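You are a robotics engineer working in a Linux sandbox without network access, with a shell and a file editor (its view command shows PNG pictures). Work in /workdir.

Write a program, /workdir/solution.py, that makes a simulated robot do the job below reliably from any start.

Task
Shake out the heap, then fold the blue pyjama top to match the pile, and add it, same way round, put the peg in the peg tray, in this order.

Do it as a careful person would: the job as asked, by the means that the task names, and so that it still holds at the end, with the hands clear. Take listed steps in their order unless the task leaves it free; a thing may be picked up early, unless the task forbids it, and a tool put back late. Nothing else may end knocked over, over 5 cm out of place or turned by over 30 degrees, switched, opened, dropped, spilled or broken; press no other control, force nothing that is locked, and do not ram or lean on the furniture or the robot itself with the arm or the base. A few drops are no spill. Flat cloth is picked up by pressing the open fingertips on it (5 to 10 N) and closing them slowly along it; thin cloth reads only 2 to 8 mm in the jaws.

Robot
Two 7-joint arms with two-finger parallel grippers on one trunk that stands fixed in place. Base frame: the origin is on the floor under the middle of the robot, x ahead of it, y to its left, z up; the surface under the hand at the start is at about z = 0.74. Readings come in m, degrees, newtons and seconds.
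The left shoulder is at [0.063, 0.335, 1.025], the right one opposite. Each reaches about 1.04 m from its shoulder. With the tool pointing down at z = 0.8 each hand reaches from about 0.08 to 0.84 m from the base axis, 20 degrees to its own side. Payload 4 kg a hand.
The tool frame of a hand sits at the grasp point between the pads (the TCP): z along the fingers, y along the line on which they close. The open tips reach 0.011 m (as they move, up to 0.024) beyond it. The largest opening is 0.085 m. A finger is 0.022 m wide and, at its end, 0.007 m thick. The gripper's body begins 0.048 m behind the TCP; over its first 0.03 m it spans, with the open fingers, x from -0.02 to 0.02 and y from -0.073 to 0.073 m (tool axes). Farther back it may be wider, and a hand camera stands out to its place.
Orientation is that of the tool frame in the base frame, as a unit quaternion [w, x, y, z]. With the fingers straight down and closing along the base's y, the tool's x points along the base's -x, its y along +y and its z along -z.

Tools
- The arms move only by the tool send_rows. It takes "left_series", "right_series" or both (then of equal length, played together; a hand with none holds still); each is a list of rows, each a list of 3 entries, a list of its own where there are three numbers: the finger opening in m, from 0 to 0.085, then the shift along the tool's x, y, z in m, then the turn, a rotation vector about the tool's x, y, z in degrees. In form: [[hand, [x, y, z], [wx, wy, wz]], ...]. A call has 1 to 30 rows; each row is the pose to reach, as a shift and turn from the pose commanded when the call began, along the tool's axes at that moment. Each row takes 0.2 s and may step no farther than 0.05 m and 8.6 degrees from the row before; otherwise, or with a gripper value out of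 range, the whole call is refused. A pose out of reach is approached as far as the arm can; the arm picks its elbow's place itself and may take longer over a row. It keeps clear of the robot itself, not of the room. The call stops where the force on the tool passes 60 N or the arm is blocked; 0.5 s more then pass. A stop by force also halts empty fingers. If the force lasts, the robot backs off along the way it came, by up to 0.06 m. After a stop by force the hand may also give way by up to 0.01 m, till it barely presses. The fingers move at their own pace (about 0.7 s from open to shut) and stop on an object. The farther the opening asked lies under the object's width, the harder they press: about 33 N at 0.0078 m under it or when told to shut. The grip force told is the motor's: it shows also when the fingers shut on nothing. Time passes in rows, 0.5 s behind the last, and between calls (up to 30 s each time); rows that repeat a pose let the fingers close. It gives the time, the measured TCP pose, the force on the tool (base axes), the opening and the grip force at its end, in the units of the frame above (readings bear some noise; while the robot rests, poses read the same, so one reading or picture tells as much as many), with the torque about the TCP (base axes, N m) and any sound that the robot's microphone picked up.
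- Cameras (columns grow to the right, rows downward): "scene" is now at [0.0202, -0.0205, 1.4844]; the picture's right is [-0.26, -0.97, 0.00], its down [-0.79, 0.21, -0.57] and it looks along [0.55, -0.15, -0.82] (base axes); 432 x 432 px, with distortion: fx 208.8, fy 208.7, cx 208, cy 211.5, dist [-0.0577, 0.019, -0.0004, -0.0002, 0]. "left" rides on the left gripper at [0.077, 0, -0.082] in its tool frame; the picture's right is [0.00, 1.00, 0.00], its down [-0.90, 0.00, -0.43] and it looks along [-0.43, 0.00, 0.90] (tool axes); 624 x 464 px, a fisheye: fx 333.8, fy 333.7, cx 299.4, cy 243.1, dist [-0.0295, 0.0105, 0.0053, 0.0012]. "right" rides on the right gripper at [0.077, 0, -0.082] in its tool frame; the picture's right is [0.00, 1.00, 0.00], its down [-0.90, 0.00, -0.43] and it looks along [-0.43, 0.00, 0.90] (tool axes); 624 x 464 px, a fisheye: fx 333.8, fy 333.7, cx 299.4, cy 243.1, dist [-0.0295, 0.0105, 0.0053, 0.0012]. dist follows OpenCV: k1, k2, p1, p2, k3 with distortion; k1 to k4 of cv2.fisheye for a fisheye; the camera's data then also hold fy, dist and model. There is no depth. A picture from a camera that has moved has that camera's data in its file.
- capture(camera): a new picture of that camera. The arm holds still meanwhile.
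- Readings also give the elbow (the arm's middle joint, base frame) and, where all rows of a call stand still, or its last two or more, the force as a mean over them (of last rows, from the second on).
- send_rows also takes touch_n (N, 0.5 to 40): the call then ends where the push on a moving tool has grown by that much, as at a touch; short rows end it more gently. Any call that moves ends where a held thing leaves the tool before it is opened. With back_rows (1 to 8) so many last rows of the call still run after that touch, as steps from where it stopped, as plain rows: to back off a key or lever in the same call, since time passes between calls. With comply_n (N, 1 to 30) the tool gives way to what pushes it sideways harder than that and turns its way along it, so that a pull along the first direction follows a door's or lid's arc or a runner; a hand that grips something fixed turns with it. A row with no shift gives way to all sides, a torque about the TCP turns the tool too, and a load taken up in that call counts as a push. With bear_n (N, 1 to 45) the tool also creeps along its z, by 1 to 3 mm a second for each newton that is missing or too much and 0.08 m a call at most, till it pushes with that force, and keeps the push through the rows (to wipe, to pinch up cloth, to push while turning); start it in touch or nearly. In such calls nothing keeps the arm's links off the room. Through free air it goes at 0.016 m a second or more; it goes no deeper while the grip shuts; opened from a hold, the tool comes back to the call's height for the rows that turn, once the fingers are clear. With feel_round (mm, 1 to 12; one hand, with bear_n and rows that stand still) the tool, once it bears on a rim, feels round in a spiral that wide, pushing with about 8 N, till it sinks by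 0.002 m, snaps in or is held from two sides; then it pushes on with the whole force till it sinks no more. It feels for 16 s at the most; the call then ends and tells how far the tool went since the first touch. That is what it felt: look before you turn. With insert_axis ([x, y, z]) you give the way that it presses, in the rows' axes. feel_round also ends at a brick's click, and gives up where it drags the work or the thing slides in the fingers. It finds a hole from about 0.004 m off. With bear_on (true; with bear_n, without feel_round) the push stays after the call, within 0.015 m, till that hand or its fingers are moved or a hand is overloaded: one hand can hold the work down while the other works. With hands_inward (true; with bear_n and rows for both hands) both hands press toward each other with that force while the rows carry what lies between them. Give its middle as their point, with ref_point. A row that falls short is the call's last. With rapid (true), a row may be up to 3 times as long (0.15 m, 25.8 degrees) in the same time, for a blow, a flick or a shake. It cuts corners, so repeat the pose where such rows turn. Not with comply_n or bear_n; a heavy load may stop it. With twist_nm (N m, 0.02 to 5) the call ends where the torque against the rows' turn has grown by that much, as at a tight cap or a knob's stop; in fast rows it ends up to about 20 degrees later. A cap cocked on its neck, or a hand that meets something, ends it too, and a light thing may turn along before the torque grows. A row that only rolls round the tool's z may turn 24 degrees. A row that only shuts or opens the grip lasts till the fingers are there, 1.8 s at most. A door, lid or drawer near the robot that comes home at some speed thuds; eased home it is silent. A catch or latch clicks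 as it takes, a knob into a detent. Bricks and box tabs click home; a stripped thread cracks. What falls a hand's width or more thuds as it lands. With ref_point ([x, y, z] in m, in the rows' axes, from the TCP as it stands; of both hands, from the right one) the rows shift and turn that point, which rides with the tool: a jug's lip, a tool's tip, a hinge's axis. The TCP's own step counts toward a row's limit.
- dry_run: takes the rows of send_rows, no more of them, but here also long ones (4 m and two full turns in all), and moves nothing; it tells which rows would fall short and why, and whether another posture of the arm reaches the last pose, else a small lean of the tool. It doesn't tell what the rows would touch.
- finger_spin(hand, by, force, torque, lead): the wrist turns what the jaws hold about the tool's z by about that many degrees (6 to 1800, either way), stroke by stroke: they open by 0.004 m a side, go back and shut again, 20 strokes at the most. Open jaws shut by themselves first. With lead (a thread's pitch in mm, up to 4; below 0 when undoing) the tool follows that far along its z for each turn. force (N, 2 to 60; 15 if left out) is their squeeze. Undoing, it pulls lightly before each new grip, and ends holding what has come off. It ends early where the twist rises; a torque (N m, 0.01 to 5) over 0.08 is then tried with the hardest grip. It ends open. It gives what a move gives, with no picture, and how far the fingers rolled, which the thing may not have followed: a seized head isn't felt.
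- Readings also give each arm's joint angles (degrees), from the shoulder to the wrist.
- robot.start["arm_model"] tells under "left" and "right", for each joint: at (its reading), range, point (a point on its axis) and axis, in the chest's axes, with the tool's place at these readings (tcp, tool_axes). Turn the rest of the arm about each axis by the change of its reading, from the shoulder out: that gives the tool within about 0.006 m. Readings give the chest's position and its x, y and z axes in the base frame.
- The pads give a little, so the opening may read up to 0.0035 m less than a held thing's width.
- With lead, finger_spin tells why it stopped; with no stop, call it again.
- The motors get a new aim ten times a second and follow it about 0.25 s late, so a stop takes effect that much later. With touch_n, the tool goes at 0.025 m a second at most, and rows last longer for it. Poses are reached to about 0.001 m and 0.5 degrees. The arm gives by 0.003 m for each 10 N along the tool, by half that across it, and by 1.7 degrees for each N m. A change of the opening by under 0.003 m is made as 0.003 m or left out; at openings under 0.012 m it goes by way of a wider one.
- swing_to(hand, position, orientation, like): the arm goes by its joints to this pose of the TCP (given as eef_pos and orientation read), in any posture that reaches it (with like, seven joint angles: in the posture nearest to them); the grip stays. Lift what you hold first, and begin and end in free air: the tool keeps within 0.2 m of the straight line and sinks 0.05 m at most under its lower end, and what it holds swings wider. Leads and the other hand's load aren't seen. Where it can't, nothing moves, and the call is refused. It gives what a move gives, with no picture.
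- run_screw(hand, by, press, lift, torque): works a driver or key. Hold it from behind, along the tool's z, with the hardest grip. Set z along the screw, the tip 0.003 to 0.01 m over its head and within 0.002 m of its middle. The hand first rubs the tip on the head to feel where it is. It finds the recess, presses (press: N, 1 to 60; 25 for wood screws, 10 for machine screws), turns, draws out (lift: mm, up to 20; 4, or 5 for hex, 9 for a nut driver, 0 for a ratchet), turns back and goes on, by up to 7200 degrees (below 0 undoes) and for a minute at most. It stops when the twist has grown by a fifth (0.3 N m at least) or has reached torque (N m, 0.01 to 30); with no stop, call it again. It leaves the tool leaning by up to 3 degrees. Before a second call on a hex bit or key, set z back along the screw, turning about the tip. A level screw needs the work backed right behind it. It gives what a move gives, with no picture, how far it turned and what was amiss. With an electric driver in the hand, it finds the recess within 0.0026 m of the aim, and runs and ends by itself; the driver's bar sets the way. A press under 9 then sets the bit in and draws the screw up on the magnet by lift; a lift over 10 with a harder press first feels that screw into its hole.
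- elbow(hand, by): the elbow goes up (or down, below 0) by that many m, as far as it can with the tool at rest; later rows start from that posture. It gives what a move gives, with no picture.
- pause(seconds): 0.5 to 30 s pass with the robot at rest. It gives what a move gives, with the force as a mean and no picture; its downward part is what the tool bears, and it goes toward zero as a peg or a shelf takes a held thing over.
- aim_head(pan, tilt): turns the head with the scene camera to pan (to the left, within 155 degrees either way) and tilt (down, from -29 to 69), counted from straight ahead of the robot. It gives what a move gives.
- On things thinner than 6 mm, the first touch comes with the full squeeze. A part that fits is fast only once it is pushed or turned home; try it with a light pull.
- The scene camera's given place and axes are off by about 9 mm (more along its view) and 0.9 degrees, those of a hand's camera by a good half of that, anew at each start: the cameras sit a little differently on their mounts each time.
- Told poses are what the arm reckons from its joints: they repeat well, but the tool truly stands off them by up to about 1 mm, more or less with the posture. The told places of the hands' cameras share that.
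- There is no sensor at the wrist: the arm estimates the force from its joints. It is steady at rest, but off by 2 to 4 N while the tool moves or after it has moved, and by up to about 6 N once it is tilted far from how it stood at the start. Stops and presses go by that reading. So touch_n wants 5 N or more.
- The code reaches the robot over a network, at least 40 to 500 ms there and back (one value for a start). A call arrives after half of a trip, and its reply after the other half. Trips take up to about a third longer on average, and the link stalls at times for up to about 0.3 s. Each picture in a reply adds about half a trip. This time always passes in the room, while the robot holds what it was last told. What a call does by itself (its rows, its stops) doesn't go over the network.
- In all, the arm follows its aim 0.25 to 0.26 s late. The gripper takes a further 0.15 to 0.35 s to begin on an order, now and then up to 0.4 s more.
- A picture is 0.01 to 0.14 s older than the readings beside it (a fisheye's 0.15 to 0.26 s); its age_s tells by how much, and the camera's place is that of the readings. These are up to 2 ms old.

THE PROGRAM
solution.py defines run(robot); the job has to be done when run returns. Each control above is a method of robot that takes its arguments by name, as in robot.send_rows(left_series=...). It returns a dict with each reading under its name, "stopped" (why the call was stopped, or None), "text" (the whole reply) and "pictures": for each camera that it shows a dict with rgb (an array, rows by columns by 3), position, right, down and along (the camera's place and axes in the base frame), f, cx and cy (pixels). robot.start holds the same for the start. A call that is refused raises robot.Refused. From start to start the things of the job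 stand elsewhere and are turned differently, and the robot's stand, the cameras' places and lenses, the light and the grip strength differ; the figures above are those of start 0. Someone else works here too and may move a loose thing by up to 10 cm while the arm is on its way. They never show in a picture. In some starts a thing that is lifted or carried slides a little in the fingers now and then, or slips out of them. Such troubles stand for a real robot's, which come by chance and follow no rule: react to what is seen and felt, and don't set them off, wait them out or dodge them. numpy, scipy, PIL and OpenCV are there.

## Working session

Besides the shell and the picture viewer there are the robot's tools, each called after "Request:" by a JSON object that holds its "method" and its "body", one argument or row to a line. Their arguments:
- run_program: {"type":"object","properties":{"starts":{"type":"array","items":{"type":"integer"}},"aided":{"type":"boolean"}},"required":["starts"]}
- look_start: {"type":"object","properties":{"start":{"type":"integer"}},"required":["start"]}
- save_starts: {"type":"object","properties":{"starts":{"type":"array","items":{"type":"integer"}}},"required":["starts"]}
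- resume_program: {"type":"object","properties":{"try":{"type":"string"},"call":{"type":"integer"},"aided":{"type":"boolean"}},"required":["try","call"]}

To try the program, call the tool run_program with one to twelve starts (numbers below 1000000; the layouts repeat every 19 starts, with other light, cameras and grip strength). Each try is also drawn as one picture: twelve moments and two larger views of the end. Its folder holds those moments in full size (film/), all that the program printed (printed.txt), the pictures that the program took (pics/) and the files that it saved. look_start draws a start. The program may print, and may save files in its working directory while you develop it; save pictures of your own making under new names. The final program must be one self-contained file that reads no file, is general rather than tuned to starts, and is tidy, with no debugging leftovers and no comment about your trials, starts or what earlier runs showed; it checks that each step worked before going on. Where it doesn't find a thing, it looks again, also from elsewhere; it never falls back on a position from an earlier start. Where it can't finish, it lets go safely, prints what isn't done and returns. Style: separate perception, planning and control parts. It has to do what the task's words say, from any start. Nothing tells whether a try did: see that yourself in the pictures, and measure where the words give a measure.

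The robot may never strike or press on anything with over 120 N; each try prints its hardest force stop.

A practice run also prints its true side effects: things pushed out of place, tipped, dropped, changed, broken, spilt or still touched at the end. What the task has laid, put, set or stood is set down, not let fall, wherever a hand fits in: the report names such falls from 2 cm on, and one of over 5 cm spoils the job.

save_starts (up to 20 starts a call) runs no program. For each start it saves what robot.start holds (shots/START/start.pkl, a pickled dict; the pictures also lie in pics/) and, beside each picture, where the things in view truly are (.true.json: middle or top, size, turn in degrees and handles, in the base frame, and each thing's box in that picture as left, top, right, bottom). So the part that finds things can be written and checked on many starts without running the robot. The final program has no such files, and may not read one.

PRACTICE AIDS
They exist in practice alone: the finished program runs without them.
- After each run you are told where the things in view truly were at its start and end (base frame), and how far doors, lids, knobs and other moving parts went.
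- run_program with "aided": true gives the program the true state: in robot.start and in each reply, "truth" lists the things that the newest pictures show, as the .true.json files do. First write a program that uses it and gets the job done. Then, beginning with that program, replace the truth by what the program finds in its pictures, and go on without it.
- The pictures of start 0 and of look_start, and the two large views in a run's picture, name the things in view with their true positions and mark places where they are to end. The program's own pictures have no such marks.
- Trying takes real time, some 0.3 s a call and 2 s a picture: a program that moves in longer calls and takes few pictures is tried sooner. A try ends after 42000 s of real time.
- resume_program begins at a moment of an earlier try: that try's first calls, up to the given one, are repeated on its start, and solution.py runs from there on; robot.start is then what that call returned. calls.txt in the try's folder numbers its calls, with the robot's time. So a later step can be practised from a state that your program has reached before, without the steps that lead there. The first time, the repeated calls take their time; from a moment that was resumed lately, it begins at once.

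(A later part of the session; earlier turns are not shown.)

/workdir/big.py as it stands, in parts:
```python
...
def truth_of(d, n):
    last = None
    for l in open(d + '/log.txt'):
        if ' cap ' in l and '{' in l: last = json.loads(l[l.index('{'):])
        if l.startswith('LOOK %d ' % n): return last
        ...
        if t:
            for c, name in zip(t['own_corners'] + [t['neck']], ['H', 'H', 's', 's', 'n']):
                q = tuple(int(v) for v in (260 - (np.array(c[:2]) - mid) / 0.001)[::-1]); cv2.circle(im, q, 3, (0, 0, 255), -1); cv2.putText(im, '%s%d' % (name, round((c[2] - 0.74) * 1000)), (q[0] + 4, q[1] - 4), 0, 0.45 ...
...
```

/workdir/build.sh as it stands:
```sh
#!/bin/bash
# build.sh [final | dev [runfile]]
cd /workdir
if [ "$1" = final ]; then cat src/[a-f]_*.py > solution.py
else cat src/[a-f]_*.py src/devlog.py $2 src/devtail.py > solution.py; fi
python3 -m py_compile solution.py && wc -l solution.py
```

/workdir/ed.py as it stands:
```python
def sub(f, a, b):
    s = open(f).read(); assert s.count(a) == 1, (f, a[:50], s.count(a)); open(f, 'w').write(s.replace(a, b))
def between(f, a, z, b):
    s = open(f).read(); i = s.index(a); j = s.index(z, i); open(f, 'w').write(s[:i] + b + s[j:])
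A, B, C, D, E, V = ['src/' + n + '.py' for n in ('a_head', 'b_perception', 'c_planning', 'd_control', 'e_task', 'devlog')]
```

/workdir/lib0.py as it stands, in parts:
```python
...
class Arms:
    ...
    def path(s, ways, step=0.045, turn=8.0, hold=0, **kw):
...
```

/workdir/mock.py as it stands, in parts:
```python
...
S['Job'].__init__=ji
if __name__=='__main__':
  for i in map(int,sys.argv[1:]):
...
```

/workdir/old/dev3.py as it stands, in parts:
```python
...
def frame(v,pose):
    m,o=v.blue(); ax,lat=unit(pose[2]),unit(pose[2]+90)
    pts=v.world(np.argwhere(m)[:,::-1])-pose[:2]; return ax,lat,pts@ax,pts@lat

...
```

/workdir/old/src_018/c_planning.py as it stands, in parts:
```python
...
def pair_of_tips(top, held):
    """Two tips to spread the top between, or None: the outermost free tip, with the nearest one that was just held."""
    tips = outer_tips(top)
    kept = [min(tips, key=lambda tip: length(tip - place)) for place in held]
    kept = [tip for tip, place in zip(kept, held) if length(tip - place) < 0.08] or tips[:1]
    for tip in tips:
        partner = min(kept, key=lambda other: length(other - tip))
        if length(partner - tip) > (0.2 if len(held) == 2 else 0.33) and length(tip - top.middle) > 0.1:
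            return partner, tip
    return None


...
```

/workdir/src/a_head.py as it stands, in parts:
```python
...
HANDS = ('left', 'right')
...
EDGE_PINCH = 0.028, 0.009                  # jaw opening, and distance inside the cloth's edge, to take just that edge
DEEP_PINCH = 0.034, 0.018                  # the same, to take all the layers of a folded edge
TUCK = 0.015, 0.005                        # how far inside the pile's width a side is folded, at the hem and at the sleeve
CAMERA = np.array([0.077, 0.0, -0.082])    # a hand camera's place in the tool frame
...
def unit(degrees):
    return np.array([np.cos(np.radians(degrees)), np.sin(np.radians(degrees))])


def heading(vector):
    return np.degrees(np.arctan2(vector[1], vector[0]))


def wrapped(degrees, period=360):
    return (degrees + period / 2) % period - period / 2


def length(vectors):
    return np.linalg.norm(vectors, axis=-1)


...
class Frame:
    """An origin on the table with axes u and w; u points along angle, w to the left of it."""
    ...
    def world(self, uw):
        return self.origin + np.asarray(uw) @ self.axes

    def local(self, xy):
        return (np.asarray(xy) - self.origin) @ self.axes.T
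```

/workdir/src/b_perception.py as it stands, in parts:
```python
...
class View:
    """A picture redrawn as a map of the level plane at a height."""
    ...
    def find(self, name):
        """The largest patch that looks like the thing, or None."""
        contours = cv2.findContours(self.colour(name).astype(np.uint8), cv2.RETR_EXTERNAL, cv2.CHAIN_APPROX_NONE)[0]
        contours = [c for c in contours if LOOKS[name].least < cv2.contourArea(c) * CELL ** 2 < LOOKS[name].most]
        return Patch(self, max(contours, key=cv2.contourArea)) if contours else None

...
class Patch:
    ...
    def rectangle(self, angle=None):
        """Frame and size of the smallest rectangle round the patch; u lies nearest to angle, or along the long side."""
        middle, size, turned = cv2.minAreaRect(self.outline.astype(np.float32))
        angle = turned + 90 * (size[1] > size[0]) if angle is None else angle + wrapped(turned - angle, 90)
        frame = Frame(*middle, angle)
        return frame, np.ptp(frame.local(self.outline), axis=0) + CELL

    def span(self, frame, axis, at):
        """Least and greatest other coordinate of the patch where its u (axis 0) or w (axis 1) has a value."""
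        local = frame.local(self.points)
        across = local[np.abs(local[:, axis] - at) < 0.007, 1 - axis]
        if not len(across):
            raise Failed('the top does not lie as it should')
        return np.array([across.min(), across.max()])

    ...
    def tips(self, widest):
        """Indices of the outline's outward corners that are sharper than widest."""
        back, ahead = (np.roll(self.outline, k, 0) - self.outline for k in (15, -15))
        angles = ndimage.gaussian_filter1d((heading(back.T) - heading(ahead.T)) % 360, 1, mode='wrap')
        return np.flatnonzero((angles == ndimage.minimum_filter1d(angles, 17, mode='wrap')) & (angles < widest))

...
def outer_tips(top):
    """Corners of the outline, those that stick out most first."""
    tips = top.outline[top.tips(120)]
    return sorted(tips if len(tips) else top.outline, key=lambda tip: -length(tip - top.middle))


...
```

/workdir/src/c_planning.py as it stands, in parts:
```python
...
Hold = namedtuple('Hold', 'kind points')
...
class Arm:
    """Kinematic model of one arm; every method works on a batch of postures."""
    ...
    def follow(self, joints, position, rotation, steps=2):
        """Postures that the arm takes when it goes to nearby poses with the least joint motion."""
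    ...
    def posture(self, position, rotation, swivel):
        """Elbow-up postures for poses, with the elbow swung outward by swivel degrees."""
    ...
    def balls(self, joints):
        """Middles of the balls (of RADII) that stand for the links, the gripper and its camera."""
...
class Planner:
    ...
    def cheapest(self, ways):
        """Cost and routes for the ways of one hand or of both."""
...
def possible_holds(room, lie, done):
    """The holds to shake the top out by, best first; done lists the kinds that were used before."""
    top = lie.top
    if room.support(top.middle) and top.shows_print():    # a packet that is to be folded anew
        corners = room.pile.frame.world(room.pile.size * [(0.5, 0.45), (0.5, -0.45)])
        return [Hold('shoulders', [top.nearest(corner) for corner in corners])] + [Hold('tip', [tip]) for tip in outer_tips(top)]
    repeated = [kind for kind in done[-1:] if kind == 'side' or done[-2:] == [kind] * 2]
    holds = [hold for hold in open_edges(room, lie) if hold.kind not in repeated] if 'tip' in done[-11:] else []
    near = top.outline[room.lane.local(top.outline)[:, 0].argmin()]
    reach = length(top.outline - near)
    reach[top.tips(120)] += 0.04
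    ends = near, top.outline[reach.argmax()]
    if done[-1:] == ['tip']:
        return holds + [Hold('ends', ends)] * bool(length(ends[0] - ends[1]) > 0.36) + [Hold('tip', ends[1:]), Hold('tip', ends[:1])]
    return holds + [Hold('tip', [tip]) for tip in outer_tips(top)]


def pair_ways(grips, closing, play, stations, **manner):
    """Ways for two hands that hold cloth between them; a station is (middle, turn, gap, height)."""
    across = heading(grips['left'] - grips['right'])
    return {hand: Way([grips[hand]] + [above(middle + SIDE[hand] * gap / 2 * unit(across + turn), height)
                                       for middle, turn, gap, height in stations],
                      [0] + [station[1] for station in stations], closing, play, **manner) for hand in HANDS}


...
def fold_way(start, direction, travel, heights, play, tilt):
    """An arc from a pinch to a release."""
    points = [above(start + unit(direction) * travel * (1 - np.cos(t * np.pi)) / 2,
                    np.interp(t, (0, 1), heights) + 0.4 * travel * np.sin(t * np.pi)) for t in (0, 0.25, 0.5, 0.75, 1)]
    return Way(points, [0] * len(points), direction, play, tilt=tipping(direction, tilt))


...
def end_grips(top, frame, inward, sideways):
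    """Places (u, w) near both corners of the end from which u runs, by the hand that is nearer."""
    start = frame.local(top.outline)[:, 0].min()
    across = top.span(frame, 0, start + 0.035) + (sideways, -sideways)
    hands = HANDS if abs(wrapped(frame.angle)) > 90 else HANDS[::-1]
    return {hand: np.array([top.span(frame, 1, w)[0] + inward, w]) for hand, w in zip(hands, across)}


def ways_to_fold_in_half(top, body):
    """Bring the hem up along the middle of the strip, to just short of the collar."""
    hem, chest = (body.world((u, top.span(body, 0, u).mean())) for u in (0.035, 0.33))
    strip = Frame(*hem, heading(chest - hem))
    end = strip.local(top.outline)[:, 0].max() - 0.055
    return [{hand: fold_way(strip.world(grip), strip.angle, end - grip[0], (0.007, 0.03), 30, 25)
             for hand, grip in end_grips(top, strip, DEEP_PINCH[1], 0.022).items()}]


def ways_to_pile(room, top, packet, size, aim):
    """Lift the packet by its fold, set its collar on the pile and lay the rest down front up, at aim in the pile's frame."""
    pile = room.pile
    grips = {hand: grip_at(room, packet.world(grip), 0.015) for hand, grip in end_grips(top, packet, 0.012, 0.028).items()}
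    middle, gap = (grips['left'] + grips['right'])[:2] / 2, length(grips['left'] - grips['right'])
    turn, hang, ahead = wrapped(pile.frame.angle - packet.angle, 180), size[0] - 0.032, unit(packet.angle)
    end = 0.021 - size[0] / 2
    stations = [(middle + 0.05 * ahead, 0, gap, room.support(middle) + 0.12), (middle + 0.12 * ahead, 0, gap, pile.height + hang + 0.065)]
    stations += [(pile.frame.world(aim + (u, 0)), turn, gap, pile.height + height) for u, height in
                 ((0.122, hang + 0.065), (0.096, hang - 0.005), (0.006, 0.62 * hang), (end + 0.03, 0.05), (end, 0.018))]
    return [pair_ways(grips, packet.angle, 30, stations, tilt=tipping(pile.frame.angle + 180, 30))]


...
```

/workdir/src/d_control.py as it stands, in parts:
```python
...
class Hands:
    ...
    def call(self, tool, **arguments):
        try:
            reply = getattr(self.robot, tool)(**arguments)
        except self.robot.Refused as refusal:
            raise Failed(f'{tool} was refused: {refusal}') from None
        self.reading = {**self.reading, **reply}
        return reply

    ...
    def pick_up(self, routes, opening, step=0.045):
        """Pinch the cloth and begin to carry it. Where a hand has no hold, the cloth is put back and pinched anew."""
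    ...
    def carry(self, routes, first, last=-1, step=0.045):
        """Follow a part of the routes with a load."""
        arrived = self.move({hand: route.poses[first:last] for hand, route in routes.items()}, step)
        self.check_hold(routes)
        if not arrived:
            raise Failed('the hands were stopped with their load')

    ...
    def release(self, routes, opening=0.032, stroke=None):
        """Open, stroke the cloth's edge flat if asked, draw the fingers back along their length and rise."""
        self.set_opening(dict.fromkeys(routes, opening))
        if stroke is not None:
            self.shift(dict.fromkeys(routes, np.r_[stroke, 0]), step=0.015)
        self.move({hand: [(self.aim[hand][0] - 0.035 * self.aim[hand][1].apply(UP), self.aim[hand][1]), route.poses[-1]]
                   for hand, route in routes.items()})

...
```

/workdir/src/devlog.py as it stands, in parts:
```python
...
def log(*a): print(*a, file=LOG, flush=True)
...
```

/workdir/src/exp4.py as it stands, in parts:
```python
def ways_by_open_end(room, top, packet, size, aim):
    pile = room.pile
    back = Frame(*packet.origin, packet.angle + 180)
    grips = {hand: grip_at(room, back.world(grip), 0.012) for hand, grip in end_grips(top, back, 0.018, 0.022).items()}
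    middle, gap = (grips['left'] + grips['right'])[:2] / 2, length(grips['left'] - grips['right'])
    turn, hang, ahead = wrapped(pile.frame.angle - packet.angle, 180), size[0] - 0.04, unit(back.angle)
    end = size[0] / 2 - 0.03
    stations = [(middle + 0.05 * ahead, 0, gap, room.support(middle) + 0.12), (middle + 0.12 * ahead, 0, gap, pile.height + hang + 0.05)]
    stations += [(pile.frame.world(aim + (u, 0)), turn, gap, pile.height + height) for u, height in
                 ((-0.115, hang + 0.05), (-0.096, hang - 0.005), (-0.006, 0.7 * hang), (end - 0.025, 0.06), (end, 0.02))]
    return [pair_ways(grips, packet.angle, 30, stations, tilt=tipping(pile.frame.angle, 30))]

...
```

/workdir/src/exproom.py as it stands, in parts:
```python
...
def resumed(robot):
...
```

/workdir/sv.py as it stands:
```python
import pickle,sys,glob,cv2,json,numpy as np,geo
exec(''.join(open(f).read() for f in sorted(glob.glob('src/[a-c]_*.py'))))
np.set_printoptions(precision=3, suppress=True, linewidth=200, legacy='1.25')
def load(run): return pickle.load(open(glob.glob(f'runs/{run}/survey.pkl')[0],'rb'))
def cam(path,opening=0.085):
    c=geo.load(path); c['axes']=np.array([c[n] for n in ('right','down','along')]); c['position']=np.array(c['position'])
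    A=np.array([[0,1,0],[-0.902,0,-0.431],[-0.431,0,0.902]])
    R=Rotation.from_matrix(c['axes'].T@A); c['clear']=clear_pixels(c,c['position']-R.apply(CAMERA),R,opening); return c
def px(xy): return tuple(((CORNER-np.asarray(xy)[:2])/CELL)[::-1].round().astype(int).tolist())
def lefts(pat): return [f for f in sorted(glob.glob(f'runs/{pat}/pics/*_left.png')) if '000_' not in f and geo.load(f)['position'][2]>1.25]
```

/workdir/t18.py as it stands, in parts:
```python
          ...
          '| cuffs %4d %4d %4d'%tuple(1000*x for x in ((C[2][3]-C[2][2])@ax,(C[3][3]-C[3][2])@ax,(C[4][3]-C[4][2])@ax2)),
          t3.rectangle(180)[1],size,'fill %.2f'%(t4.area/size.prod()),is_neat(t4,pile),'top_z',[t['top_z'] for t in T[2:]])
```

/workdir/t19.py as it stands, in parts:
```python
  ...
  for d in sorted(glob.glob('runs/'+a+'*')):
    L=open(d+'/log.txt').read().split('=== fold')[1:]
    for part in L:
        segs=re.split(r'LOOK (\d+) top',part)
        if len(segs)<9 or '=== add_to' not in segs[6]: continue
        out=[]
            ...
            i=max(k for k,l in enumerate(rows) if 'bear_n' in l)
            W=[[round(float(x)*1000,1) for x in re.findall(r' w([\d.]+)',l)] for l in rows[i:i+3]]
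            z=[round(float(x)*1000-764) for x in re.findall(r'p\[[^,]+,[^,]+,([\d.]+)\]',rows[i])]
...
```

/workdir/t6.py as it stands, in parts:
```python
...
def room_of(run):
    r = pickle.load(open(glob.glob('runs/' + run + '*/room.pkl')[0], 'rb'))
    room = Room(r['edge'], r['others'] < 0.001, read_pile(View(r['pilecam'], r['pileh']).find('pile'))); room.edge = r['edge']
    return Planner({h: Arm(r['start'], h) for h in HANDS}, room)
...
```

View /workdir/view/a.png

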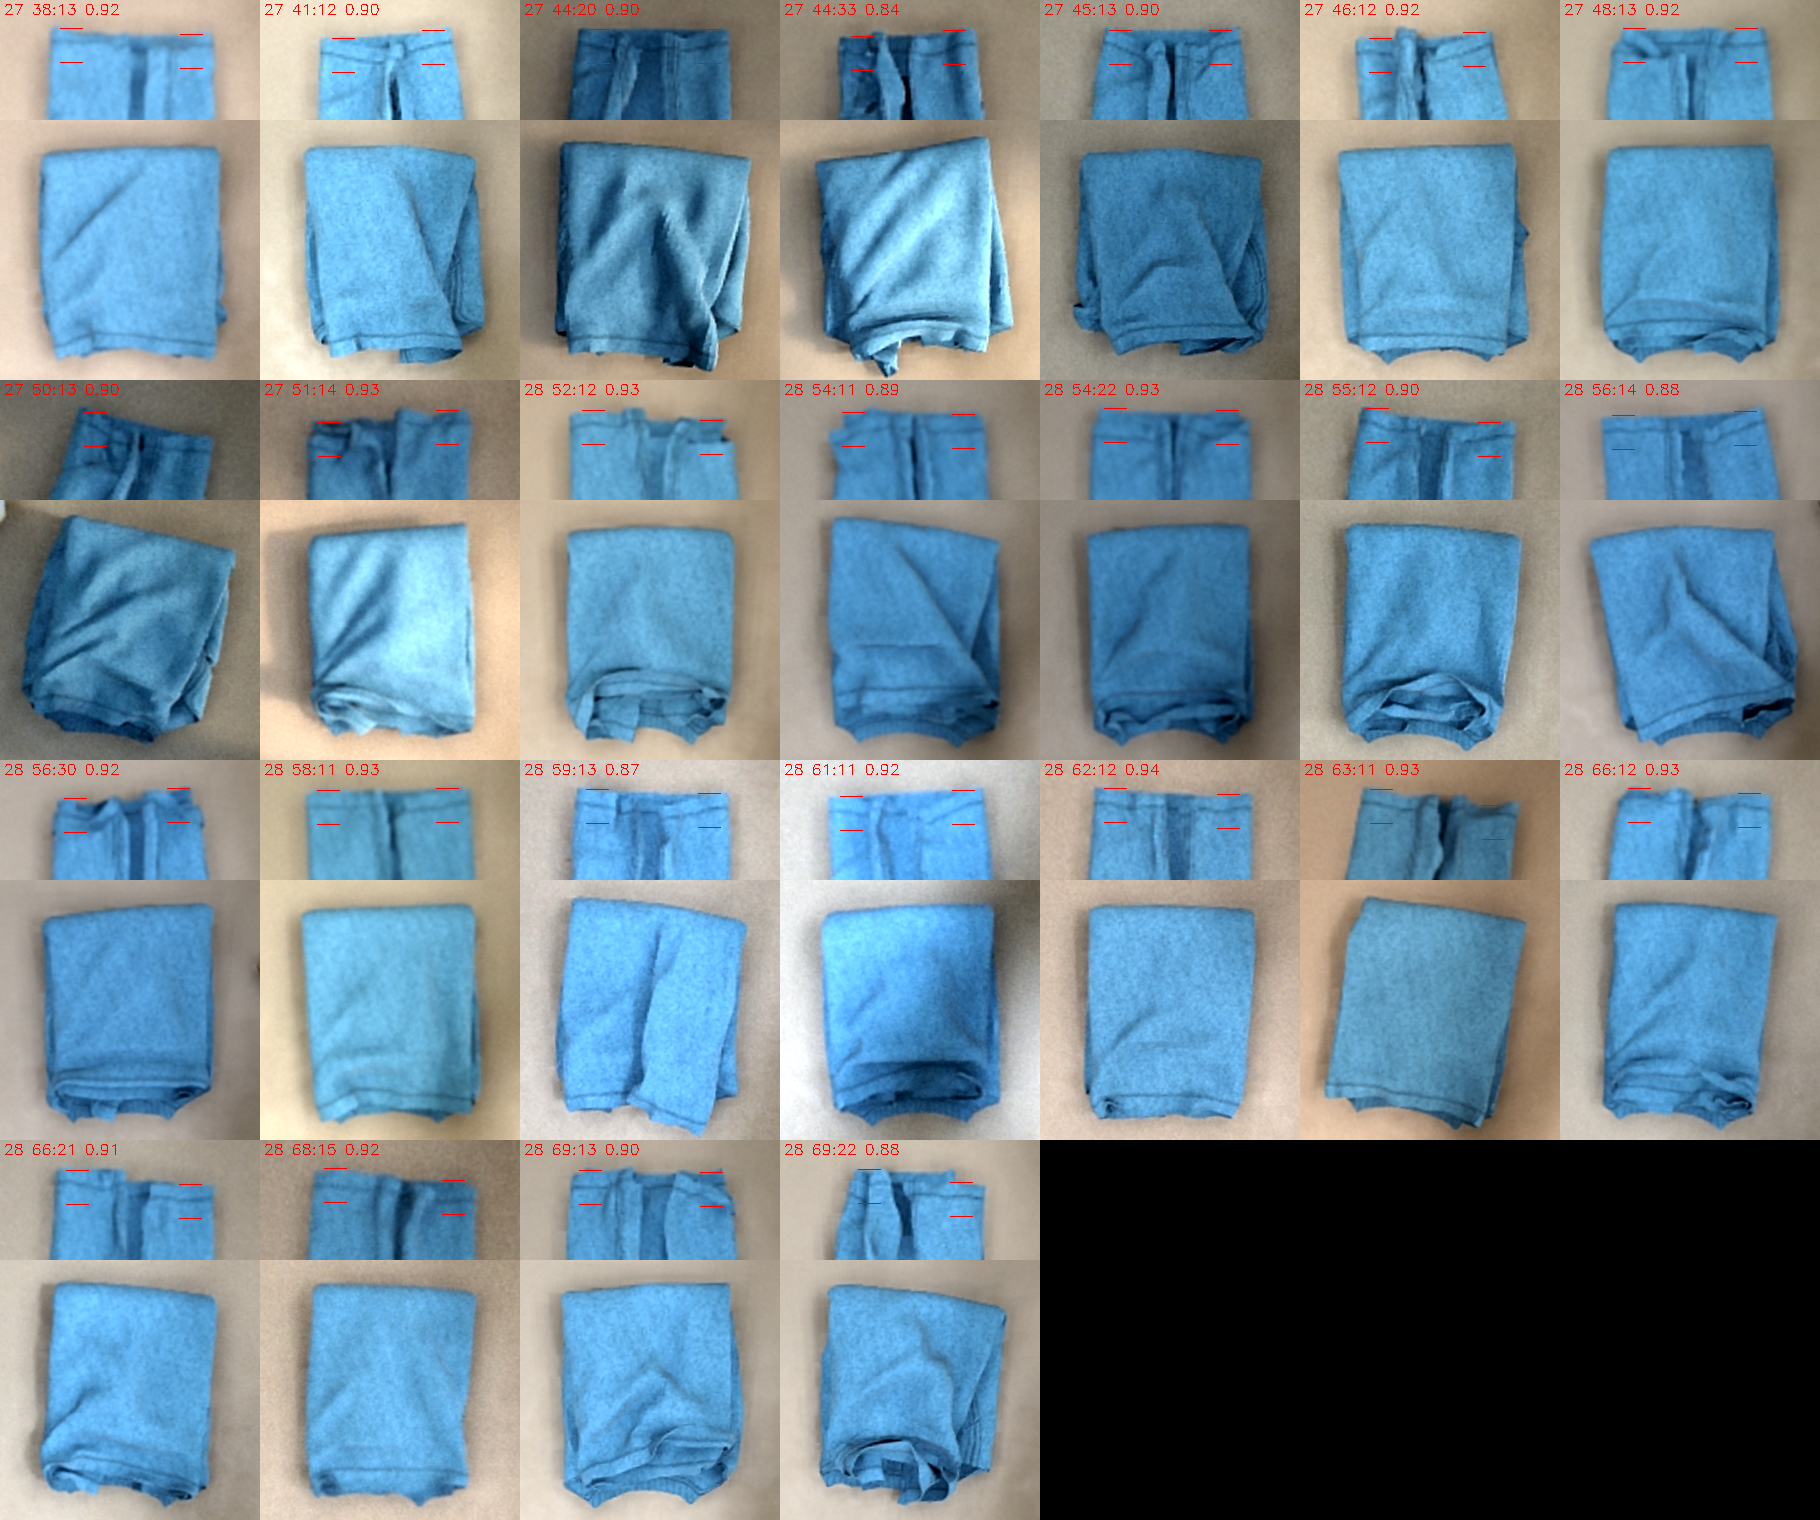

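```bash
cd /workdir && cat > t20.py <<'E'
"""skew of the fold line against the strip's axis"""
from sv import *
import re,os,t6
from big import truth_of
def V(d,n,h): return View(pickle.load(open(f'{d}/look_{int(n):02d}_top.pkl','rb')),h).find('top')
for a in sys.argv[1:]:
  for d in sorted(glob.glob('runs/'+a+'*')):
    for part in open(d+'/log.txt').read().split('=== fold')[1:]:
        segs=re.split(r'LOOK (\d+) top',part)
        if len(segs)<9 or '=== add_to' not in segs[6]: continue
        s,p=V(d,segs[3],0.008),V(d,segs[5],0.015)
        fr=s.rectangle(180)[0]; us=np.linspace(-0.19,0.18,14); sp=np.array([s.span(fr,0,u) for u in us]); mid=sp.mean(1)
        a1=np.degrees(np.polyfit(us[:7],mid[:7],1)[0]); a2=np.degrees(np.polyfit(us[7:],mid[7:],1)[0])
        w0=mid[6:8].mean(); ws=w0+np.linspace(-0.06,0.06,9); e=np.array([p.span(fr,1,w)[0] for w in ws])
        fold=-np.degrees(np.polyfit(ws,e,1)[0])
        R=[fr.local(np.array(eval(m))[:,:2]) for m in re.findall(r'route \w+ (\[\[.*\]\])',segs[4])]
        n0,n1=(fr.local(truth_of(d,int(n))['neck'][:2]) for n in (segs[3],segs[5]))
        rows=[l for l in segs[4].split('\n') if l.startswith('#') and 'rows' in l]
        i=max(k for k,l in enumerate(rows) if 'bear_n' in l)
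        W=np.array([[round(float(x)*1000,1) for x in re.findall(r' w([\d.]+)',l)] for l in rows[i:i+3:2]]).T
        pile=t6.room_of(os.path.basename(d)).room.pile; t=V(d,segs[7],pile.height+0.008); f2,size=t.rectangle(pile.frame.angle)
        nk=pile.frame.local(truth_of(d,int(segs[7]))['neck'][:2]); H=pile.frame.local(np.array(truth_of(d,int(segs[7]))['own_corners'])[:2,:2])
        print(os.path.basename(d)[1:].replace('_start',' ')+':'+segs[5],'hem/front axis %5.1f %5.1f fold %5.1f'%(a1,a2,fold),'skew %5.1f'%(fold-(a1+a2)/2),'du %3d'%(1000*(R[0][0,0]-R[1][0,0])),'trav %4.1f'%heading(R[0][-1]-R[0][0]),'slid',((n1-n0)*1000).astype(int),*W,'widths',(np.ptp(sp,axis=1)[[0,7,13]]*1000).astype(int),'| neck w %3d hem w %3d'%(1000*nk[1],1000*H[:,1].mean()),'fill %.2f'%(t.area/size.prod()))
E
python3 t20.py 027 028
```

```text
27 38:13 hem/front axis  -0.4   1.1 fold   1.8 skew   1.4 du  -6 trav  0.2 slid [-8  3] [7.2 3.6] [4.3 3.6] widths [160 171 179] | neck w  -1 hem w -10 fill 0.90
27 41:12 hem/front axis  -0.6  -1.0 fold  -3.9 skew  -3.1 du   5 trav -1.3 slid [-6  3] [7.6 3.6] [6.8 4.4] widths [132 168 170] | neck w  -3 hem w  -9 fill 0.89
27 44:20 hem/front axis  -1.8  -0.1 fold  -1.2 skew  -0.3 du   8 trav -0.7 slid [-8  4] [3.1 3.1] [3.6 3.6] widths [151 184 186] | neck w   0 hem w -39 fill 0.88
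27 44:33 hem/front axis  -0.7  -2.1 fold   6.7 skew   8.1 du   1 trav -1.5 slid [-11   9] [6.7 3.6] [3.9 3.6] widths [136 168 186] | neck w  -7 hem w  -2 fill 0.89
27 45:13 hem/front axis  -0.9  -0.1 fold  -1.1 skew  -0.6 du   0 trav -1.1 slid [-8  0] [7.2 6.4] [7.2 3.6] widths [138 176 186] | neck w  -3 hem w -30 fill 0.89
27 46:12 hem/front axis   3.5   1.8 fold   3.0 skew   0.3 du   7 trav  2.5 slid [-13   4] [8.  2.8] [5.2 4.8] widths [138 176 182] | neck w  -6 hem w  -9 fill 0.89
27 48:13 hem/front axis   2.8  -1.4 fold   2.4 skew   1.7 du   3 trav  0.9 slid [-10   7] [4.5 3.2] [4. 4.] widths [154 162 170] | neck w  -7 hem w   6 fill 0.85
27 50:13 hem/front axis  -1.3  -2.3 fold   2.9 skew   4.7 du   5 trav -1.9 slid [-3  6] [3.5 3.5] [8.3 3.8] widths [140 174 178] | neck w -19 hem w  -9 fill 0.87
27 51:14 hem/front axis   0.6  -0.6 fold   6.5 skew   6.6 du  16 trav  1.1 slid [-7  8] [7.7 3.5] [8.  4.8] widths [158 152 150] | neck w   2 hem w  13 fill 0.90
28 52:12 hem/front axis   1.8  -0.6 fold   0.4 skew  -0.2 du -10 trav  0.3 slid [-9  3] [7.7 2.8] [3.1 2.8] widths [160 156 150] | neck w   5 hem w   2 fill 0.88
28 54:11 hem/front axis   1.7  -0.1 fold  -7.9 skew  -8.7 du  -2 trav  0.8 slid [-8  0] [2.1 2.1] [7.6 3.6] widths [154 162 166] | neck w -51 hem w -13 fill 0.82
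28 54:22 hem/front axis   1.4  -1.0 fold   3.8 skew   3.6 du   0 trav  0.3 slid [-10   6] [7.6 4. ] [5.7 5.7] widths [156 160 158] | neck w   0 hem w   3 fill 0.89
28 55:12 hem/front axis   0.8  -0.0 fold   0.1 skew  -0.3 du  -5 trav  0.5 slid [-7  3] [7.9 3.6] [6.7 1.9] widths [154 166 153] | neck w  10 hem w   1 fill 0.89
28 56:14 hem/front axis  -1.0  -0.4 fold  -6.1 skew  -5.4 du -13 trav -0.3 slid [-6  6] [3.1 2.8] [8.4 3.6] widths [163 180 175] | neck w -39 hem w   2 fill 0.82
28 56:30 hem/front axis   2.4  -0.3 fold   4.6 skew   3.5 du   8 trav  1.6 slid [-10   2] [7.6 3.6] [8.4 3.1] widths [146 166 166] | neck w  31 hem w  27 fill 0.91
28 58:11 hem/front axis   1.2   1.3 fold   0.3 skew  -0.9 du  -1 trav  1.4 slid [-9  4] [7.3 3.9] [7.5 6.5] widths [162 170 160] | neck w   5 hem w   5 fill 0.91
28 59:13 hem/front axis  -1.4  -1.5 fold  -4.1 skew  -2.7 du   2 trav -1.8 slid [-10   1] [6.8 3.3] [4. 4.] widths [152 172 177] | neck w  -7 hem w  13 fill 0.85
28 61:11 hem/front axis   1.5  -0.1 fold   2.8 skew   2.1 du   4 trav  0.7 slid [-10   8] [3.1 3.1] [8.6 3.5] widths [154 170 168] | neck w -16 hem w  -5 fill 0.88
28 62:12 hem/front axis  -0.1   0.1 fold   0.9 skew   0.8 du   0 trav  0.3 slid [-13   2] [6.8 3.6] [3.2 2.9] widths [156 162 158] | neck w  27 hem w  -5 fill 0.91
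28 63:11 hem/front axis   1.4  -0.3 fold   0.9 skew   0.4 du   1 trav  0.4 slid [-10   1] [3.5 3.5] [3.1 3.1] widths [155 166 168] | neck w  -1 hem w   6 fill 0.86
28 66:12 hem/front axis   0.7  -0.7 fold   0.2 skew   0.1 du   4 trav -0.2 slid [-8  2] [8.6 8.2] [9.  4.3] widths [152 158 153] | neck w -27 hem w   8 fill 0.85
28 66:21 hem/front axis   0.4   0.1 fold  -0.8 skew  -1.1 du  -5 trav  0.8 slid [-9  4] [8.6 3.1] [6.2 6.2] widths [156 161 163] | neck w -14 hem w   3 fill 0.84
28 68:15 hem/front axis   0.9  -3.6 fold   0.1 skew   1.5 du  -5 trav -0.7 slid [-6  6] [8.5 7.3] [7.3 6.7] widths [160 158 144] | neck w -14 hem w  -3 fill 0.88
28 69:13 hem/front axis   1.4  -0.3 fold   2.8 skew   2.2 du  -4 trav  1.2 slid [-9  0] [4.3 4.1] [2.4 1.9] widths [160 170 172] | neck w   1 hem w   7 fill 0.86
28 69:22 hem/front axis   0.6   1.1 fold  -1.6 skew  -2.5 du  -2 trav  0.7 slid [-7  2] [7.9 3.6] [3.1 2.9] widths [133 174 164] | neck w  -5 hem w  -1 fill 0.84
```

```bash
cd /workdir && cat > t21.py <<'E'
"""yaw offsets used for the hem fold and the carry; costs with no play"""
from sv import *
import re,os,t6
def V(d,n,h): return View(pickle.load(open(f'{d}/look_{int(n):02d}_top.pkl','rb')),h).find('top')
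def info(pl,ways):
    c,r=pl.cheapest(ways[0]); c0,r0=pl.cheapest({h:w._replace(play=0) for h,w in ways[0].items()})
    return 'cost %.2f yaw %s | no play %.2f'%(c,['%3d'%round(wrapped(heading(r[h].poses[1][1].apply([0,1,0]))-ways[0][h].closing,180)) for h in HANDS],c0)
for a in sys.argv[1:]:
  for d in sorted(glob.glob('runs/'+a+'*')):
    for part in open(d+'/log.txt').read().split('=== fold')[1:]:
        segs=re.split(r'LOOK (\d+) top',part)
        if len(segs)<9 or '=== add_to' not in segs[6]: continue
        s,p=V(d,segs[3],0.004),V(d,segs[5],0.015); pl=t6.room_of(os.path.basename(d))
        fr,size=s.rectangle(180); body=Frame(*fr.world((-size[0]/2,0)),fr.angle)
        print(os.path.basename(d)[1:].replace('_start',' ')+':'+segs[5],info(pl,ways_to_fold_in_half(s,body)),'  ||  ',info(pl,ways_to_pile(pl.room,p,*p.rectangle(180),np.zeros(2))))
E
python3 t21.py 027 028 | tr -d "'"
```

```text
27 38:13 cost 1.15 yaw [  0,   0] | no play 1.15   ||   cost 0.60 yaw [  0,   0] | no play 0.60
27 41:12 cost 3.10 yaw [  0,  30] | no play 3.19   ||   cost 0.67 yaw [  0,   0] | no play 0.67
27 44:20 cost 1.20 yaw [  0,  30] | no play 1.78   ||   cost 0.20 yaw [  0,   0] | no play 0.20
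27 44:33 cost 4.35 yaw [  0,   0] | no play 4.35   ||   cost 0.25 yaw [  0,   0] | no play 0.25
27 45:13 cost 1.25 yaw [  0,  30] | no play 1.89   ||   cost 0.59 yaw [  0,   0] | no play 0.59
27 46:12 cost 1.81 yaw [  0,   0] | no play 1.81   ||   cost 0.58 yaw [-30,   0] | no play 0.59
27 48:13 cost 1.40 yaw [  0,   0] | no play 1.40   ||   cost 0.67 yaw [  0,   0] | no play 0.67
27 50:13 cost 0.95 yaw [  0,   0] | no play 0.95   ||   cost 1.17 yaw [  0,   0] | no play 1.17
27 51:14 cost 1.16 yaw [  0,   0] | no play 1.16   ||   cost 0.80 yaw [  0,   0] | no play 0.80
28 52:12 cost 1.23 yaw [  0,   0] | no play 1.23   ||   cost 0.70 yaw [  0,   0] | no play 0.70
28 54:11 cost 1.28 yaw [  0,  30] | no play 1.51   ||   cost 0.68 yaw [  0,   0] | no play 0.68
28 54:22 cost 1.57 yaw [  0,   0] | no play 1.57   ||   cost 0.76 yaw [  0,   0] | no play 0.76
28 55:12 cost 1.27 yaw [  0, -30] | no play 2.36   ||   cost 0.62 yaw [  0,   0] | no play 0.62
28 56:14 cost 1.45 yaw [-30,  30] | no play 2.16   ||   cost 0.57 yaw [  0,   0] | no play 0.57
28 56:30 cost 1.40 yaw [  0,   0] | no play 1.40   ||   cost 0.73 yaw [  0,   0] | no play 0.73
28 58:11 cost 1.38 yaw [  0,   0] | no play 1.38   ||   cost 0.63 yaw [  0,   0] | no play 0.63
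28 59:13 cost 0.84 yaw [  0,  30] | no play 1.79   ||   cost 0.61 yaw [  0,   0] | no play 0.61
28 61:11 cost 1.13 yaw [-30,   0] | no play 2.66   ||   cost 0.60 yaw [-30,   0] | no play 0.64
28 62:12 cost 1.28 yaw [  0, -30] | no play 1.62   ||   cost 0.76 yaw [  0,   0] | no play 0.76
28 63:11 cost 0.90 yaw [  0,   0] | no play 0.90   ||   cost 0.10 yaw [  0,   0] | no play 0.10
28 66:12 cost 1.11 yaw [  0,   0] | no play 1.11   ||   cost 1.36 yaw [-30,  30] | no play 1.84
28 66:21 cost 1.01 yaw [  0,   0] | no play 1.01   ||   cost 1.31 yaw [-30,  30] | no play 1.62
28 68:15 cost 0.97 yaw [  0,   0] | no play 0.97   ||   cost 0.88 yaw [-30,   0] | no play 1.06
28 69:13 cost 0.98 yaw [  0,   0] | no play 0.98   ||   cost 0.65 yaw [  0,   0] | no play 0.65
28 69:22 cost 1.07 yaw [  0,  30] | no play 1.60   ||   cost 0.62 yaw [  0,   0] | no play 0.62
```

```bash
cd /workdir && grep -l "has been moved" runs/*/log.txt; python3 looks.py 028_start63 14 27
```

```text
16 (1600, 2120, 3)
```

View /workdir/view/a.png

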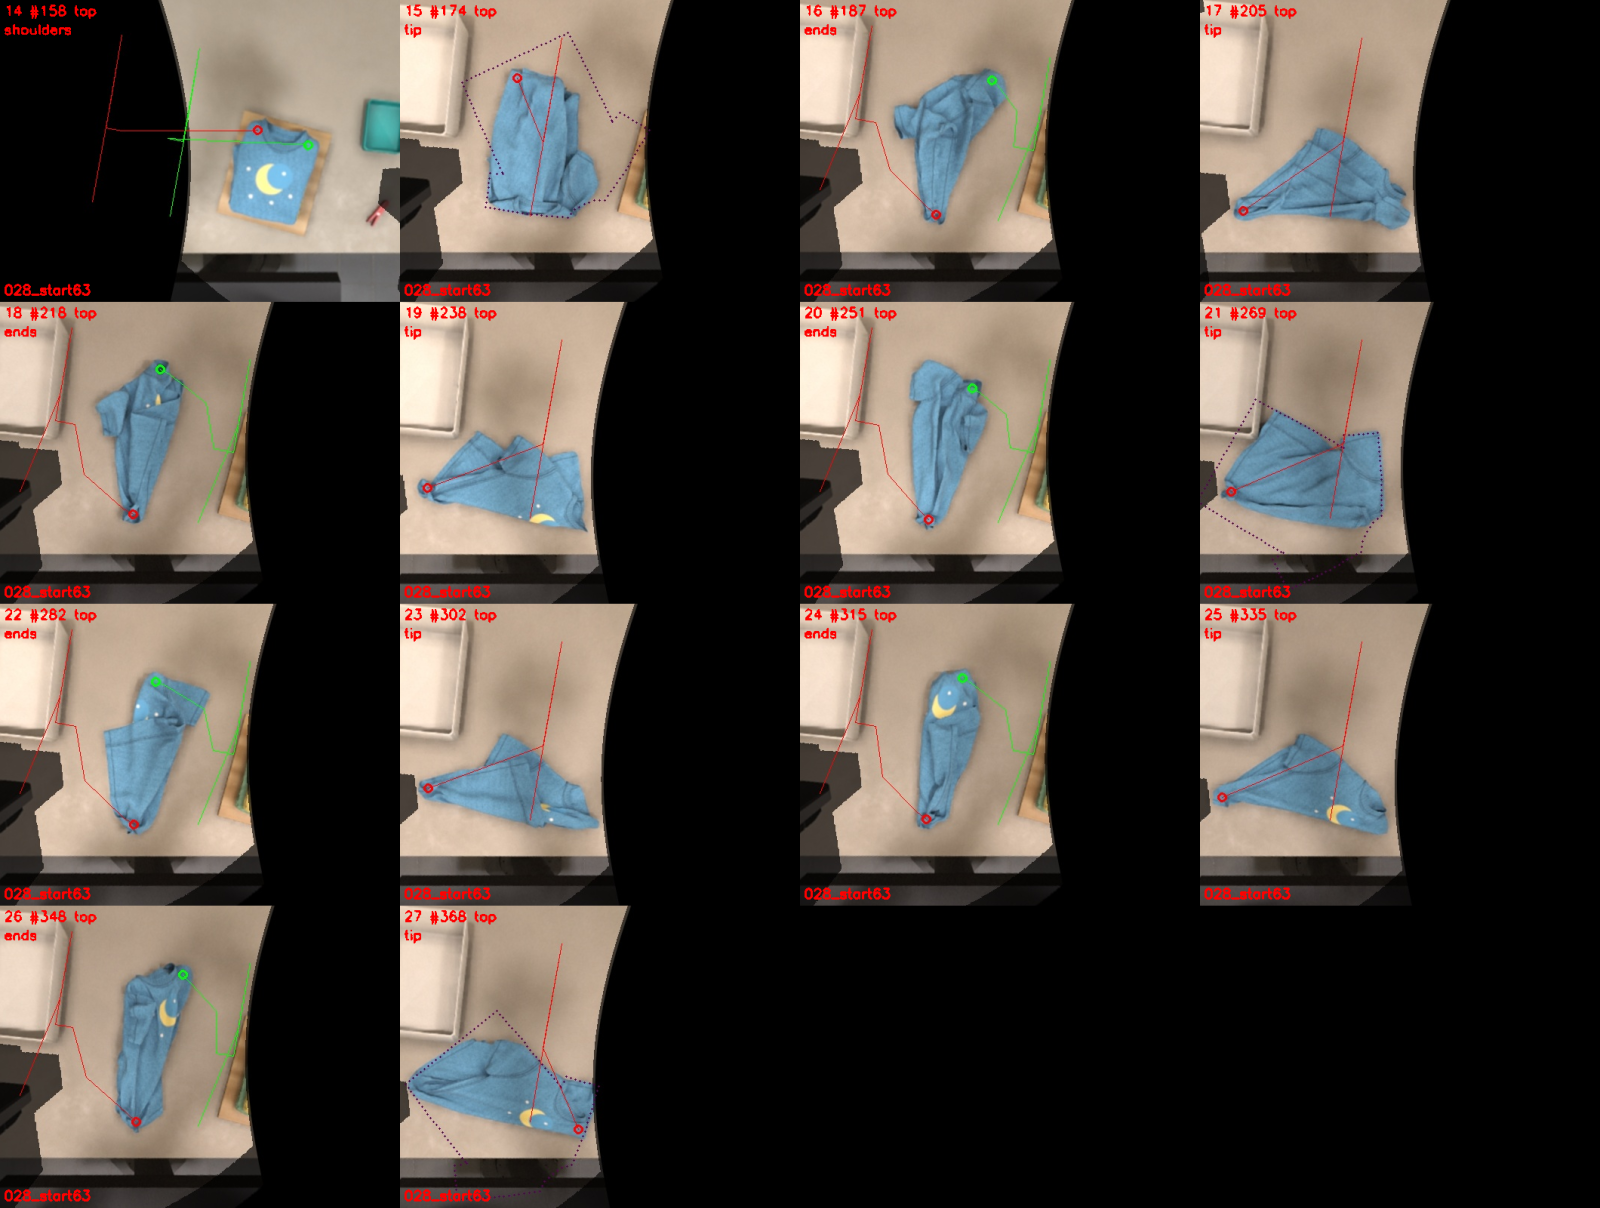

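```bash
cd /workdir && python3 - <<'E'
from ed import *
sub(C,"""    return holds + [Hold('tip', [tip]) for tip in outer_tips(top)]
""","""    tips = outer_tips(top)
    if done[-1:] == ['ends']:    # go on with a corner that hung free
        tips.sort(key=lambda tip: -room.lane.local(tip)[0])
    return holds + [Hold('tip', [tip]) for tip in tips]
""")
sub(C,"""    end = strip.local(top.outline)[:, 0].max() - 0.055
    return [{hand: fold_way(strip.world(grip), strip.angle, end - grip[0], (0.007, 0.03), 30, 25)
             for hand, grip in end_grips(top, strip, DEEP_PINCH[1], 0.022).items()}]
""","""    grips = end_grips(top, strip, DEEP_PINCH[1], 0.019)
    crease = (np.mean([u for u, _ in grips.values()]) + strip.local(top.outline)[:, 0].max() - 0.053) / 2
    return [{hand: fold_way(strip.world(grip), strip.angle, 2 * (crease - grip[0]), (0.007, 0.03), 0, 25) for hand, grip in grips.items()}]
""")
sub(C,"pair_ways(grips, packet.angle, 30, stations","pair_ways(grips, packet.angle, 0, stations")
sub(C,"((0.122, hang + 0.065), (0.096, hang - 0.005), (0.006, 0.62 * hang)","((0.135, hang + 0.06), (0.118, hang - 0.01), (0.006, 0.6 * hang)")
sub(A,"DEEP_PINCH = 0.034, 0.018 ","DEEP_PINCH = 0.034, 0.016 ")
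sub(A,"TUCK = 0.015, 0.005 ","TUCK = 0.019, 0.003 ")
E
python3 t21.py 027 028 | tr -d "'" | cut -c1-20,55-70; cat > src/exp5.py <<'E'

def run(robot):
    job = resumed(robot); hands = job.hands; pile = job.room.pile
    top = job.find('top', (0.44, 0.07), 0.5, 0.015)
    routes = job.planner.routes(ways_to_pile(job.room, top, *top.rectangle(180), np.zeros(2)))
    def snap():
        for c in ('left', 'right'): hands.call('capture', camera=c)
    hands.pick_up(routes, 0.04, step=0.025)
    hands.carry(routes, 3, 5, step=0.025)
    for i in range(5, 9):
        hands.carry(routes, i, i + 1, step=0.025)
        snap()
    hands.release(routes, stroke=-0.015 * unit(pile.frame.angle))
    top = job.find('top', pile.frame.origin, 0.45, pile.height + 0.008)
E
./build.sh dev "src/exproom.py src/exp5.py"
```

```text
27 38:13 cost 1.16 y  cost 0.60 yaw 
27 41:12 cost 3.08 y  cost 0.67 yaw 
27 44:20 cost 1.44 y  cost 0.16 yaw 
27 44:33 cost 3.82 y  cost 0.25 yaw 
27 45:13 cost 2.10 y  cost 0.59 yaw 
27 46:12 cost 1.61 y  cost 0.59 yaw 
27 48:13 cost 1.37 y  cost 0.67 yaw 
27 50:13 cost 0.80 y  cost 1.21 yaw 
27 51:14 cost 1.26 y  cost 0.80 yaw 
28 52:12 cost 1.16 y  cost 0.70 yaw 
28 54:11 cost 1.52 y  cost 0.68 yaw 
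28 54:22 cost 1.40 y  cost 0.76 yaw 
28 55:12 cost 2.36 y  cost 0.62 yaw 
28 56:14 cost 2.88 y  cost 0.56 yaw 
28 56:30 cost 1.28 y  cost 0.73 yaw 
28 58:11 cost 1.41 y  cost 0.63 yaw 
28 59:13 cost 1.44 y  cost 0.61 yaw 
28 61:11 cost 2.51 y  cost 0.64 yaw 
28 62:12 cost 1.64 y  cost 0.76 yaw 
28 63:11 cost 0.78 y  cost 0.09 yaw 
28 66:12 cost 1.04 y  cost 1.75 yaw 
28 66:21 cost 0.96 y  cost 1.55 yaw 
28 68:15 cost 0.99 y  cost 1.04 yaw 
28 69:13 cost 0.95 y  cost 0.65 yaw 
28 69:22 cost 1.44 y  cost 0.62 yaw 
1378 solution.py
```

```bash
cd /workdir && cat > t22.py <<'E'
"""breakdown of the hem fold's plan"""
from sv import *
import re,os,t6
def V(d,n,h): return View(pickle.load(open(f'{d}/look_{int(n):02d}_top.pkl','rb')),h).find('top')
def detail(pl,ways):
    c,r=pl.cheapest(ways); B=[]; out=['%.2f'%c]
    for h in r:
        arm=pl.arms[h]; q=r[h].posture[None]; Q=[];b=[];err=0
        P=r[h].poses
        for (s,f),(e,l) in zip(P,P[1:]):
            for t in (0.3,0.65,1):
                pos=s+(e-s)*t; q=arm.follow(q,pos[None],Rotation.concatenate([f*Rotation.from_rotvec((f.inv()*l).as_rotvec()*t)])); Q.append(q[0]); b.append(arm.balls(q)[0]); err=max(err,length(b[-1][14]-pos))
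        Q=np.array(Q); m=np.minimum(Q-arm.low,arm.high-Q); s=np.maximum(0,1-m/arm.COMFORT)**2; i=s.sum(1).argmax()
        out.append('%s leg %d q %s strain %.2f err %.3f'%(h[0],i//3,Q[i].round().astype(int).tolist(),s[i].sum(),err)); B.append(np.array(b))
    g=length(B[0][:,:,None]-B[1][:,None])-Arm.RADII[:,None]-Arm.RADII; k=np.unravel_index(g.argmin(),g.shape)
    return ' | '.join(out+['gap %.3f leg %d balls %d %d'%(g.min(),k[0]//3,k[1],k[2])]).replace(', ',' ')
if __name__=='__main__':
 for a in sys.argv[1:]:
  for d in sorted(glob.glob('runs/'+a+'*')):
    for part in open(d+'/log.txt').read().split('=== fold')[1:]:
        segs=re.split(r'LOOK (\d+) top',part)
        if len(segs)<9 or '=== add_to' not in segs[6]: continue
        s=V(d,segs[3],0.004); pl=t6.room_of(os.path.basename(d))
        fr,size=s.rectangle(180); body=Frame(*fr.world((-size[0]/2,0)),fr.angle)
        t=detail(pl,ways_to_fold_in_half(s,body)[0])
        if float(t[:4])>1.35: print(os.path.basename(d)[1:].replace('_start',' ')+':'+segs[5],fr.origin,t)
 a=pl.arms['left']; print(a.low,a.high)
E
python3 t22.py 027 028
```

```text
27 41:12 [0.447 0.139] 3.08 | l leg 5 q [61 -7 5 134 26 48 -163] strain 0.28 err 0.000 | r leg 4 q [100 40 33 125 16 2 -180] strain 1.66 err 0.000 | gap 0.019 leg 4 balls 11 11
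27 44:20 [0.498 0.094] 1.44 | l leg 0 q [10 54 -3 51 -10 72 -94] strain 0.00 err 0.000 | r leg 0 q [8 63 -50 48 36 68 45] strain 0.00 err 0.000 | gap 0.013 leg 4 balls 11 15
27 44:33 [0.523 0.102] 3.82 | l leg 0 q [1 56 -7 51 -20 70 91] strain 0.00 err 0.000 | r leg 4 q [87 41 29 115 15 17 -169] strain 0.60 err 0.000 | gap -0.010 leg 4 balls 15 11
27 45:13 [0.448 0.121] 2.10 | l leg 0 q [7 46 -3 67 -10 65 -94] strain 0.00 err 0.000 | r leg 4 q [99 39 34 127 14 0 -177] strain 1.57 err 0.000 | gap 0.048 leg 4 balls 11 11
27 46:12 [0.517 0.111] 1.61 | l leg 0 q [6 54 -3 52 -10 71 -97] strain 0.00 err 0.000 | r leg 4 q [88 42 28 114 14 18 -169] strain 0.57 err 0.000 | gap 0.023 leg 4 balls 11 11
27 48:13 [0.521 0.129] 1.37 | l leg 0 q [5 54 -3 51 -10 70 -92] strain 0.00 err 0.000 | r leg 4 q [87 43 27 110 14 22 -172] strain 0.77 err 0.000 | gap 0.045 leg 4 balls 11 11
28 54:11 [0.514 0.03 ] 1.52 | l leg 5 q [94 -3 44 133 30 26 -163] strain 0.27 err 0.001 | r leg 4 q [87 38 33 129 24 6 -174] strain 0.99 err 0.000 | gap 0.038 leg 4 balls 11 11
28 54:22 [0.521 0.032] 1.40 | l leg 4 q [29 29 -5 132 -27 7 -92] strain 0.02 err 0.000 | r leg 0 q [4 64 -51 46 36 69 54] strain 0.00 err 0.003 | gap 0.021 leg 4 balls 11 15
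28 55:12 [0.554 0.181] 2.36 | l leg 0 q [1 57 -3 44 -11 71 -85] strain 0.00 err 0.000 | r leg 4 q [85 49 26 95 8 32 -168] strain 0.51 err 0.001 | gap 0.053 leg 5 balls 11 11
28 56:14 [0.44  0.084] 2.88 | l leg 4 q [48 28 -4 132 16 24 -158] strain 0.11 err 0.000 | r leg 4 q [83 32 24 136 6 -4 -149] strain 0.88 err 0.000 | gap 0.048 leg 4 balls 11 11
28 58:11 [0.52  0.037] 1.41 | l leg 4 q [39 28 1 133 -25 6 -102] strain 0.05 err 0.000 | r leg 4 q [85 37 33 130 23 4 -170] strain 0.77 err 0.000 | gap 0.062 leg 4 balls 11 11
28 59:13 [0.46  0.097] 1.44 | l leg 0 q [11 50 -3 58 -10 70 -94] strain 0.00 err 0.000 | r leg 0 q [8 61 -50 51 35 71 41] strain 0.00 err 0.000 | gap 0.011 leg 4 balls 11 15
28 61:11 [ 0.445 -0.009] 2.51 | l leg 4 q [99 36 33 136 42 8 -26] strain 0.00 err 0.000 | r leg 0 q [9 50 -8 64 -20 63 -94] strain 0.00 err 0.000 | gap -0.008 leg 4 balls 15 11
28 62:12 [0.502 0.194] 1.64 | l leg 0 q [0 53 -3 53 -10 72 -86] strain 0.00 err 0.000 | r leg 4 q [89 47 24 97 12 33 -176] strain 1.05 err 0.000 | gap 0.053 leg 5 balls 11 11
28 69:22 [0.456 0.107] 1.44 | l leg 0 q [2 50 -7 63 -20 68 -83] strain 0.00 err 0.000 | r leg 0 q [17 56 -28 53 14 66 48] strain 0.00 err 0.000 | gap 0.014 leg 4 balls 12 15
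[-175. -126. -175.   18. -175.   -5. -175.] [175. 126. 175. 149. 175. 117. 175.]
```

Request:
{"method": "resume_program", "body": {
  "try": "028_start63",
  "call": 130,
  "aided": true
}}

```text
start 63: the program ran to its end; ended at 582 s after 28 calls; force stops 0; side effects: none; picture: runs/031_start63/film.png
truly, at the start (base frame, m): blue pyjama top middle [0.503, 0.019, 0.772], its own corners (two of the hem, then the upper outer ends) [[0.424, 0.014, 0.741], [0.496, 0.023, 0.741], [0.552, -0.079, 0.741], [0.448, 0.096, 0.741]], the middle of its top edge [0.587, -0.004, 0.745], 20% lying open; peg middle [0.35, -0.56, 0.748], turned 142.0 degrees; peg tray top [0.572, -0.573, 0.744], turned -97.0 degrees; folded yellow pyjama top middle [0.455, -0.291, 0.779], turned -104.0 degrees; folded green pyjama top middle [0.453, -0.288, 0.758], turned -107.0 degrees; linen board middle [0.453, -0.287, 0.744], turned -105.0 degrees; peg tray middle [0.572, -0.573, 0.755], turned -97.0 degrees
truly, at the end (base frame, m): blue pyjama top middle [0.45, -0.291, 0.805], its own corners (two of the hem, then the upper outer ends) [[0.549, -0.243, 0.791], [0.509, -0.344, 0.801], [0.469, -0.363, 0.814], [0.49, -0.26, 0.812]], the middle of its top edge [0.559, -0.324, 0.791], 28% lying open; peg middle [0.35, -0.56, 0.748], turned 142.0 degrees; peg tray top [0.572, -0.573, 0.744], turned -97.0 degrees; folded yellow pyjama top middle [0.455, -0.29, 0.779], turned -104.0 degrees; folded green pyjama top middle [0.453, -0.288, 0.758], turned -107.0 degrees; linen board middle [0.453, -0.287, 0.744], turned -105.0 degrees; peg tray middle [0.572, -0.573, 0.755], turned -97.0 degrees
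```

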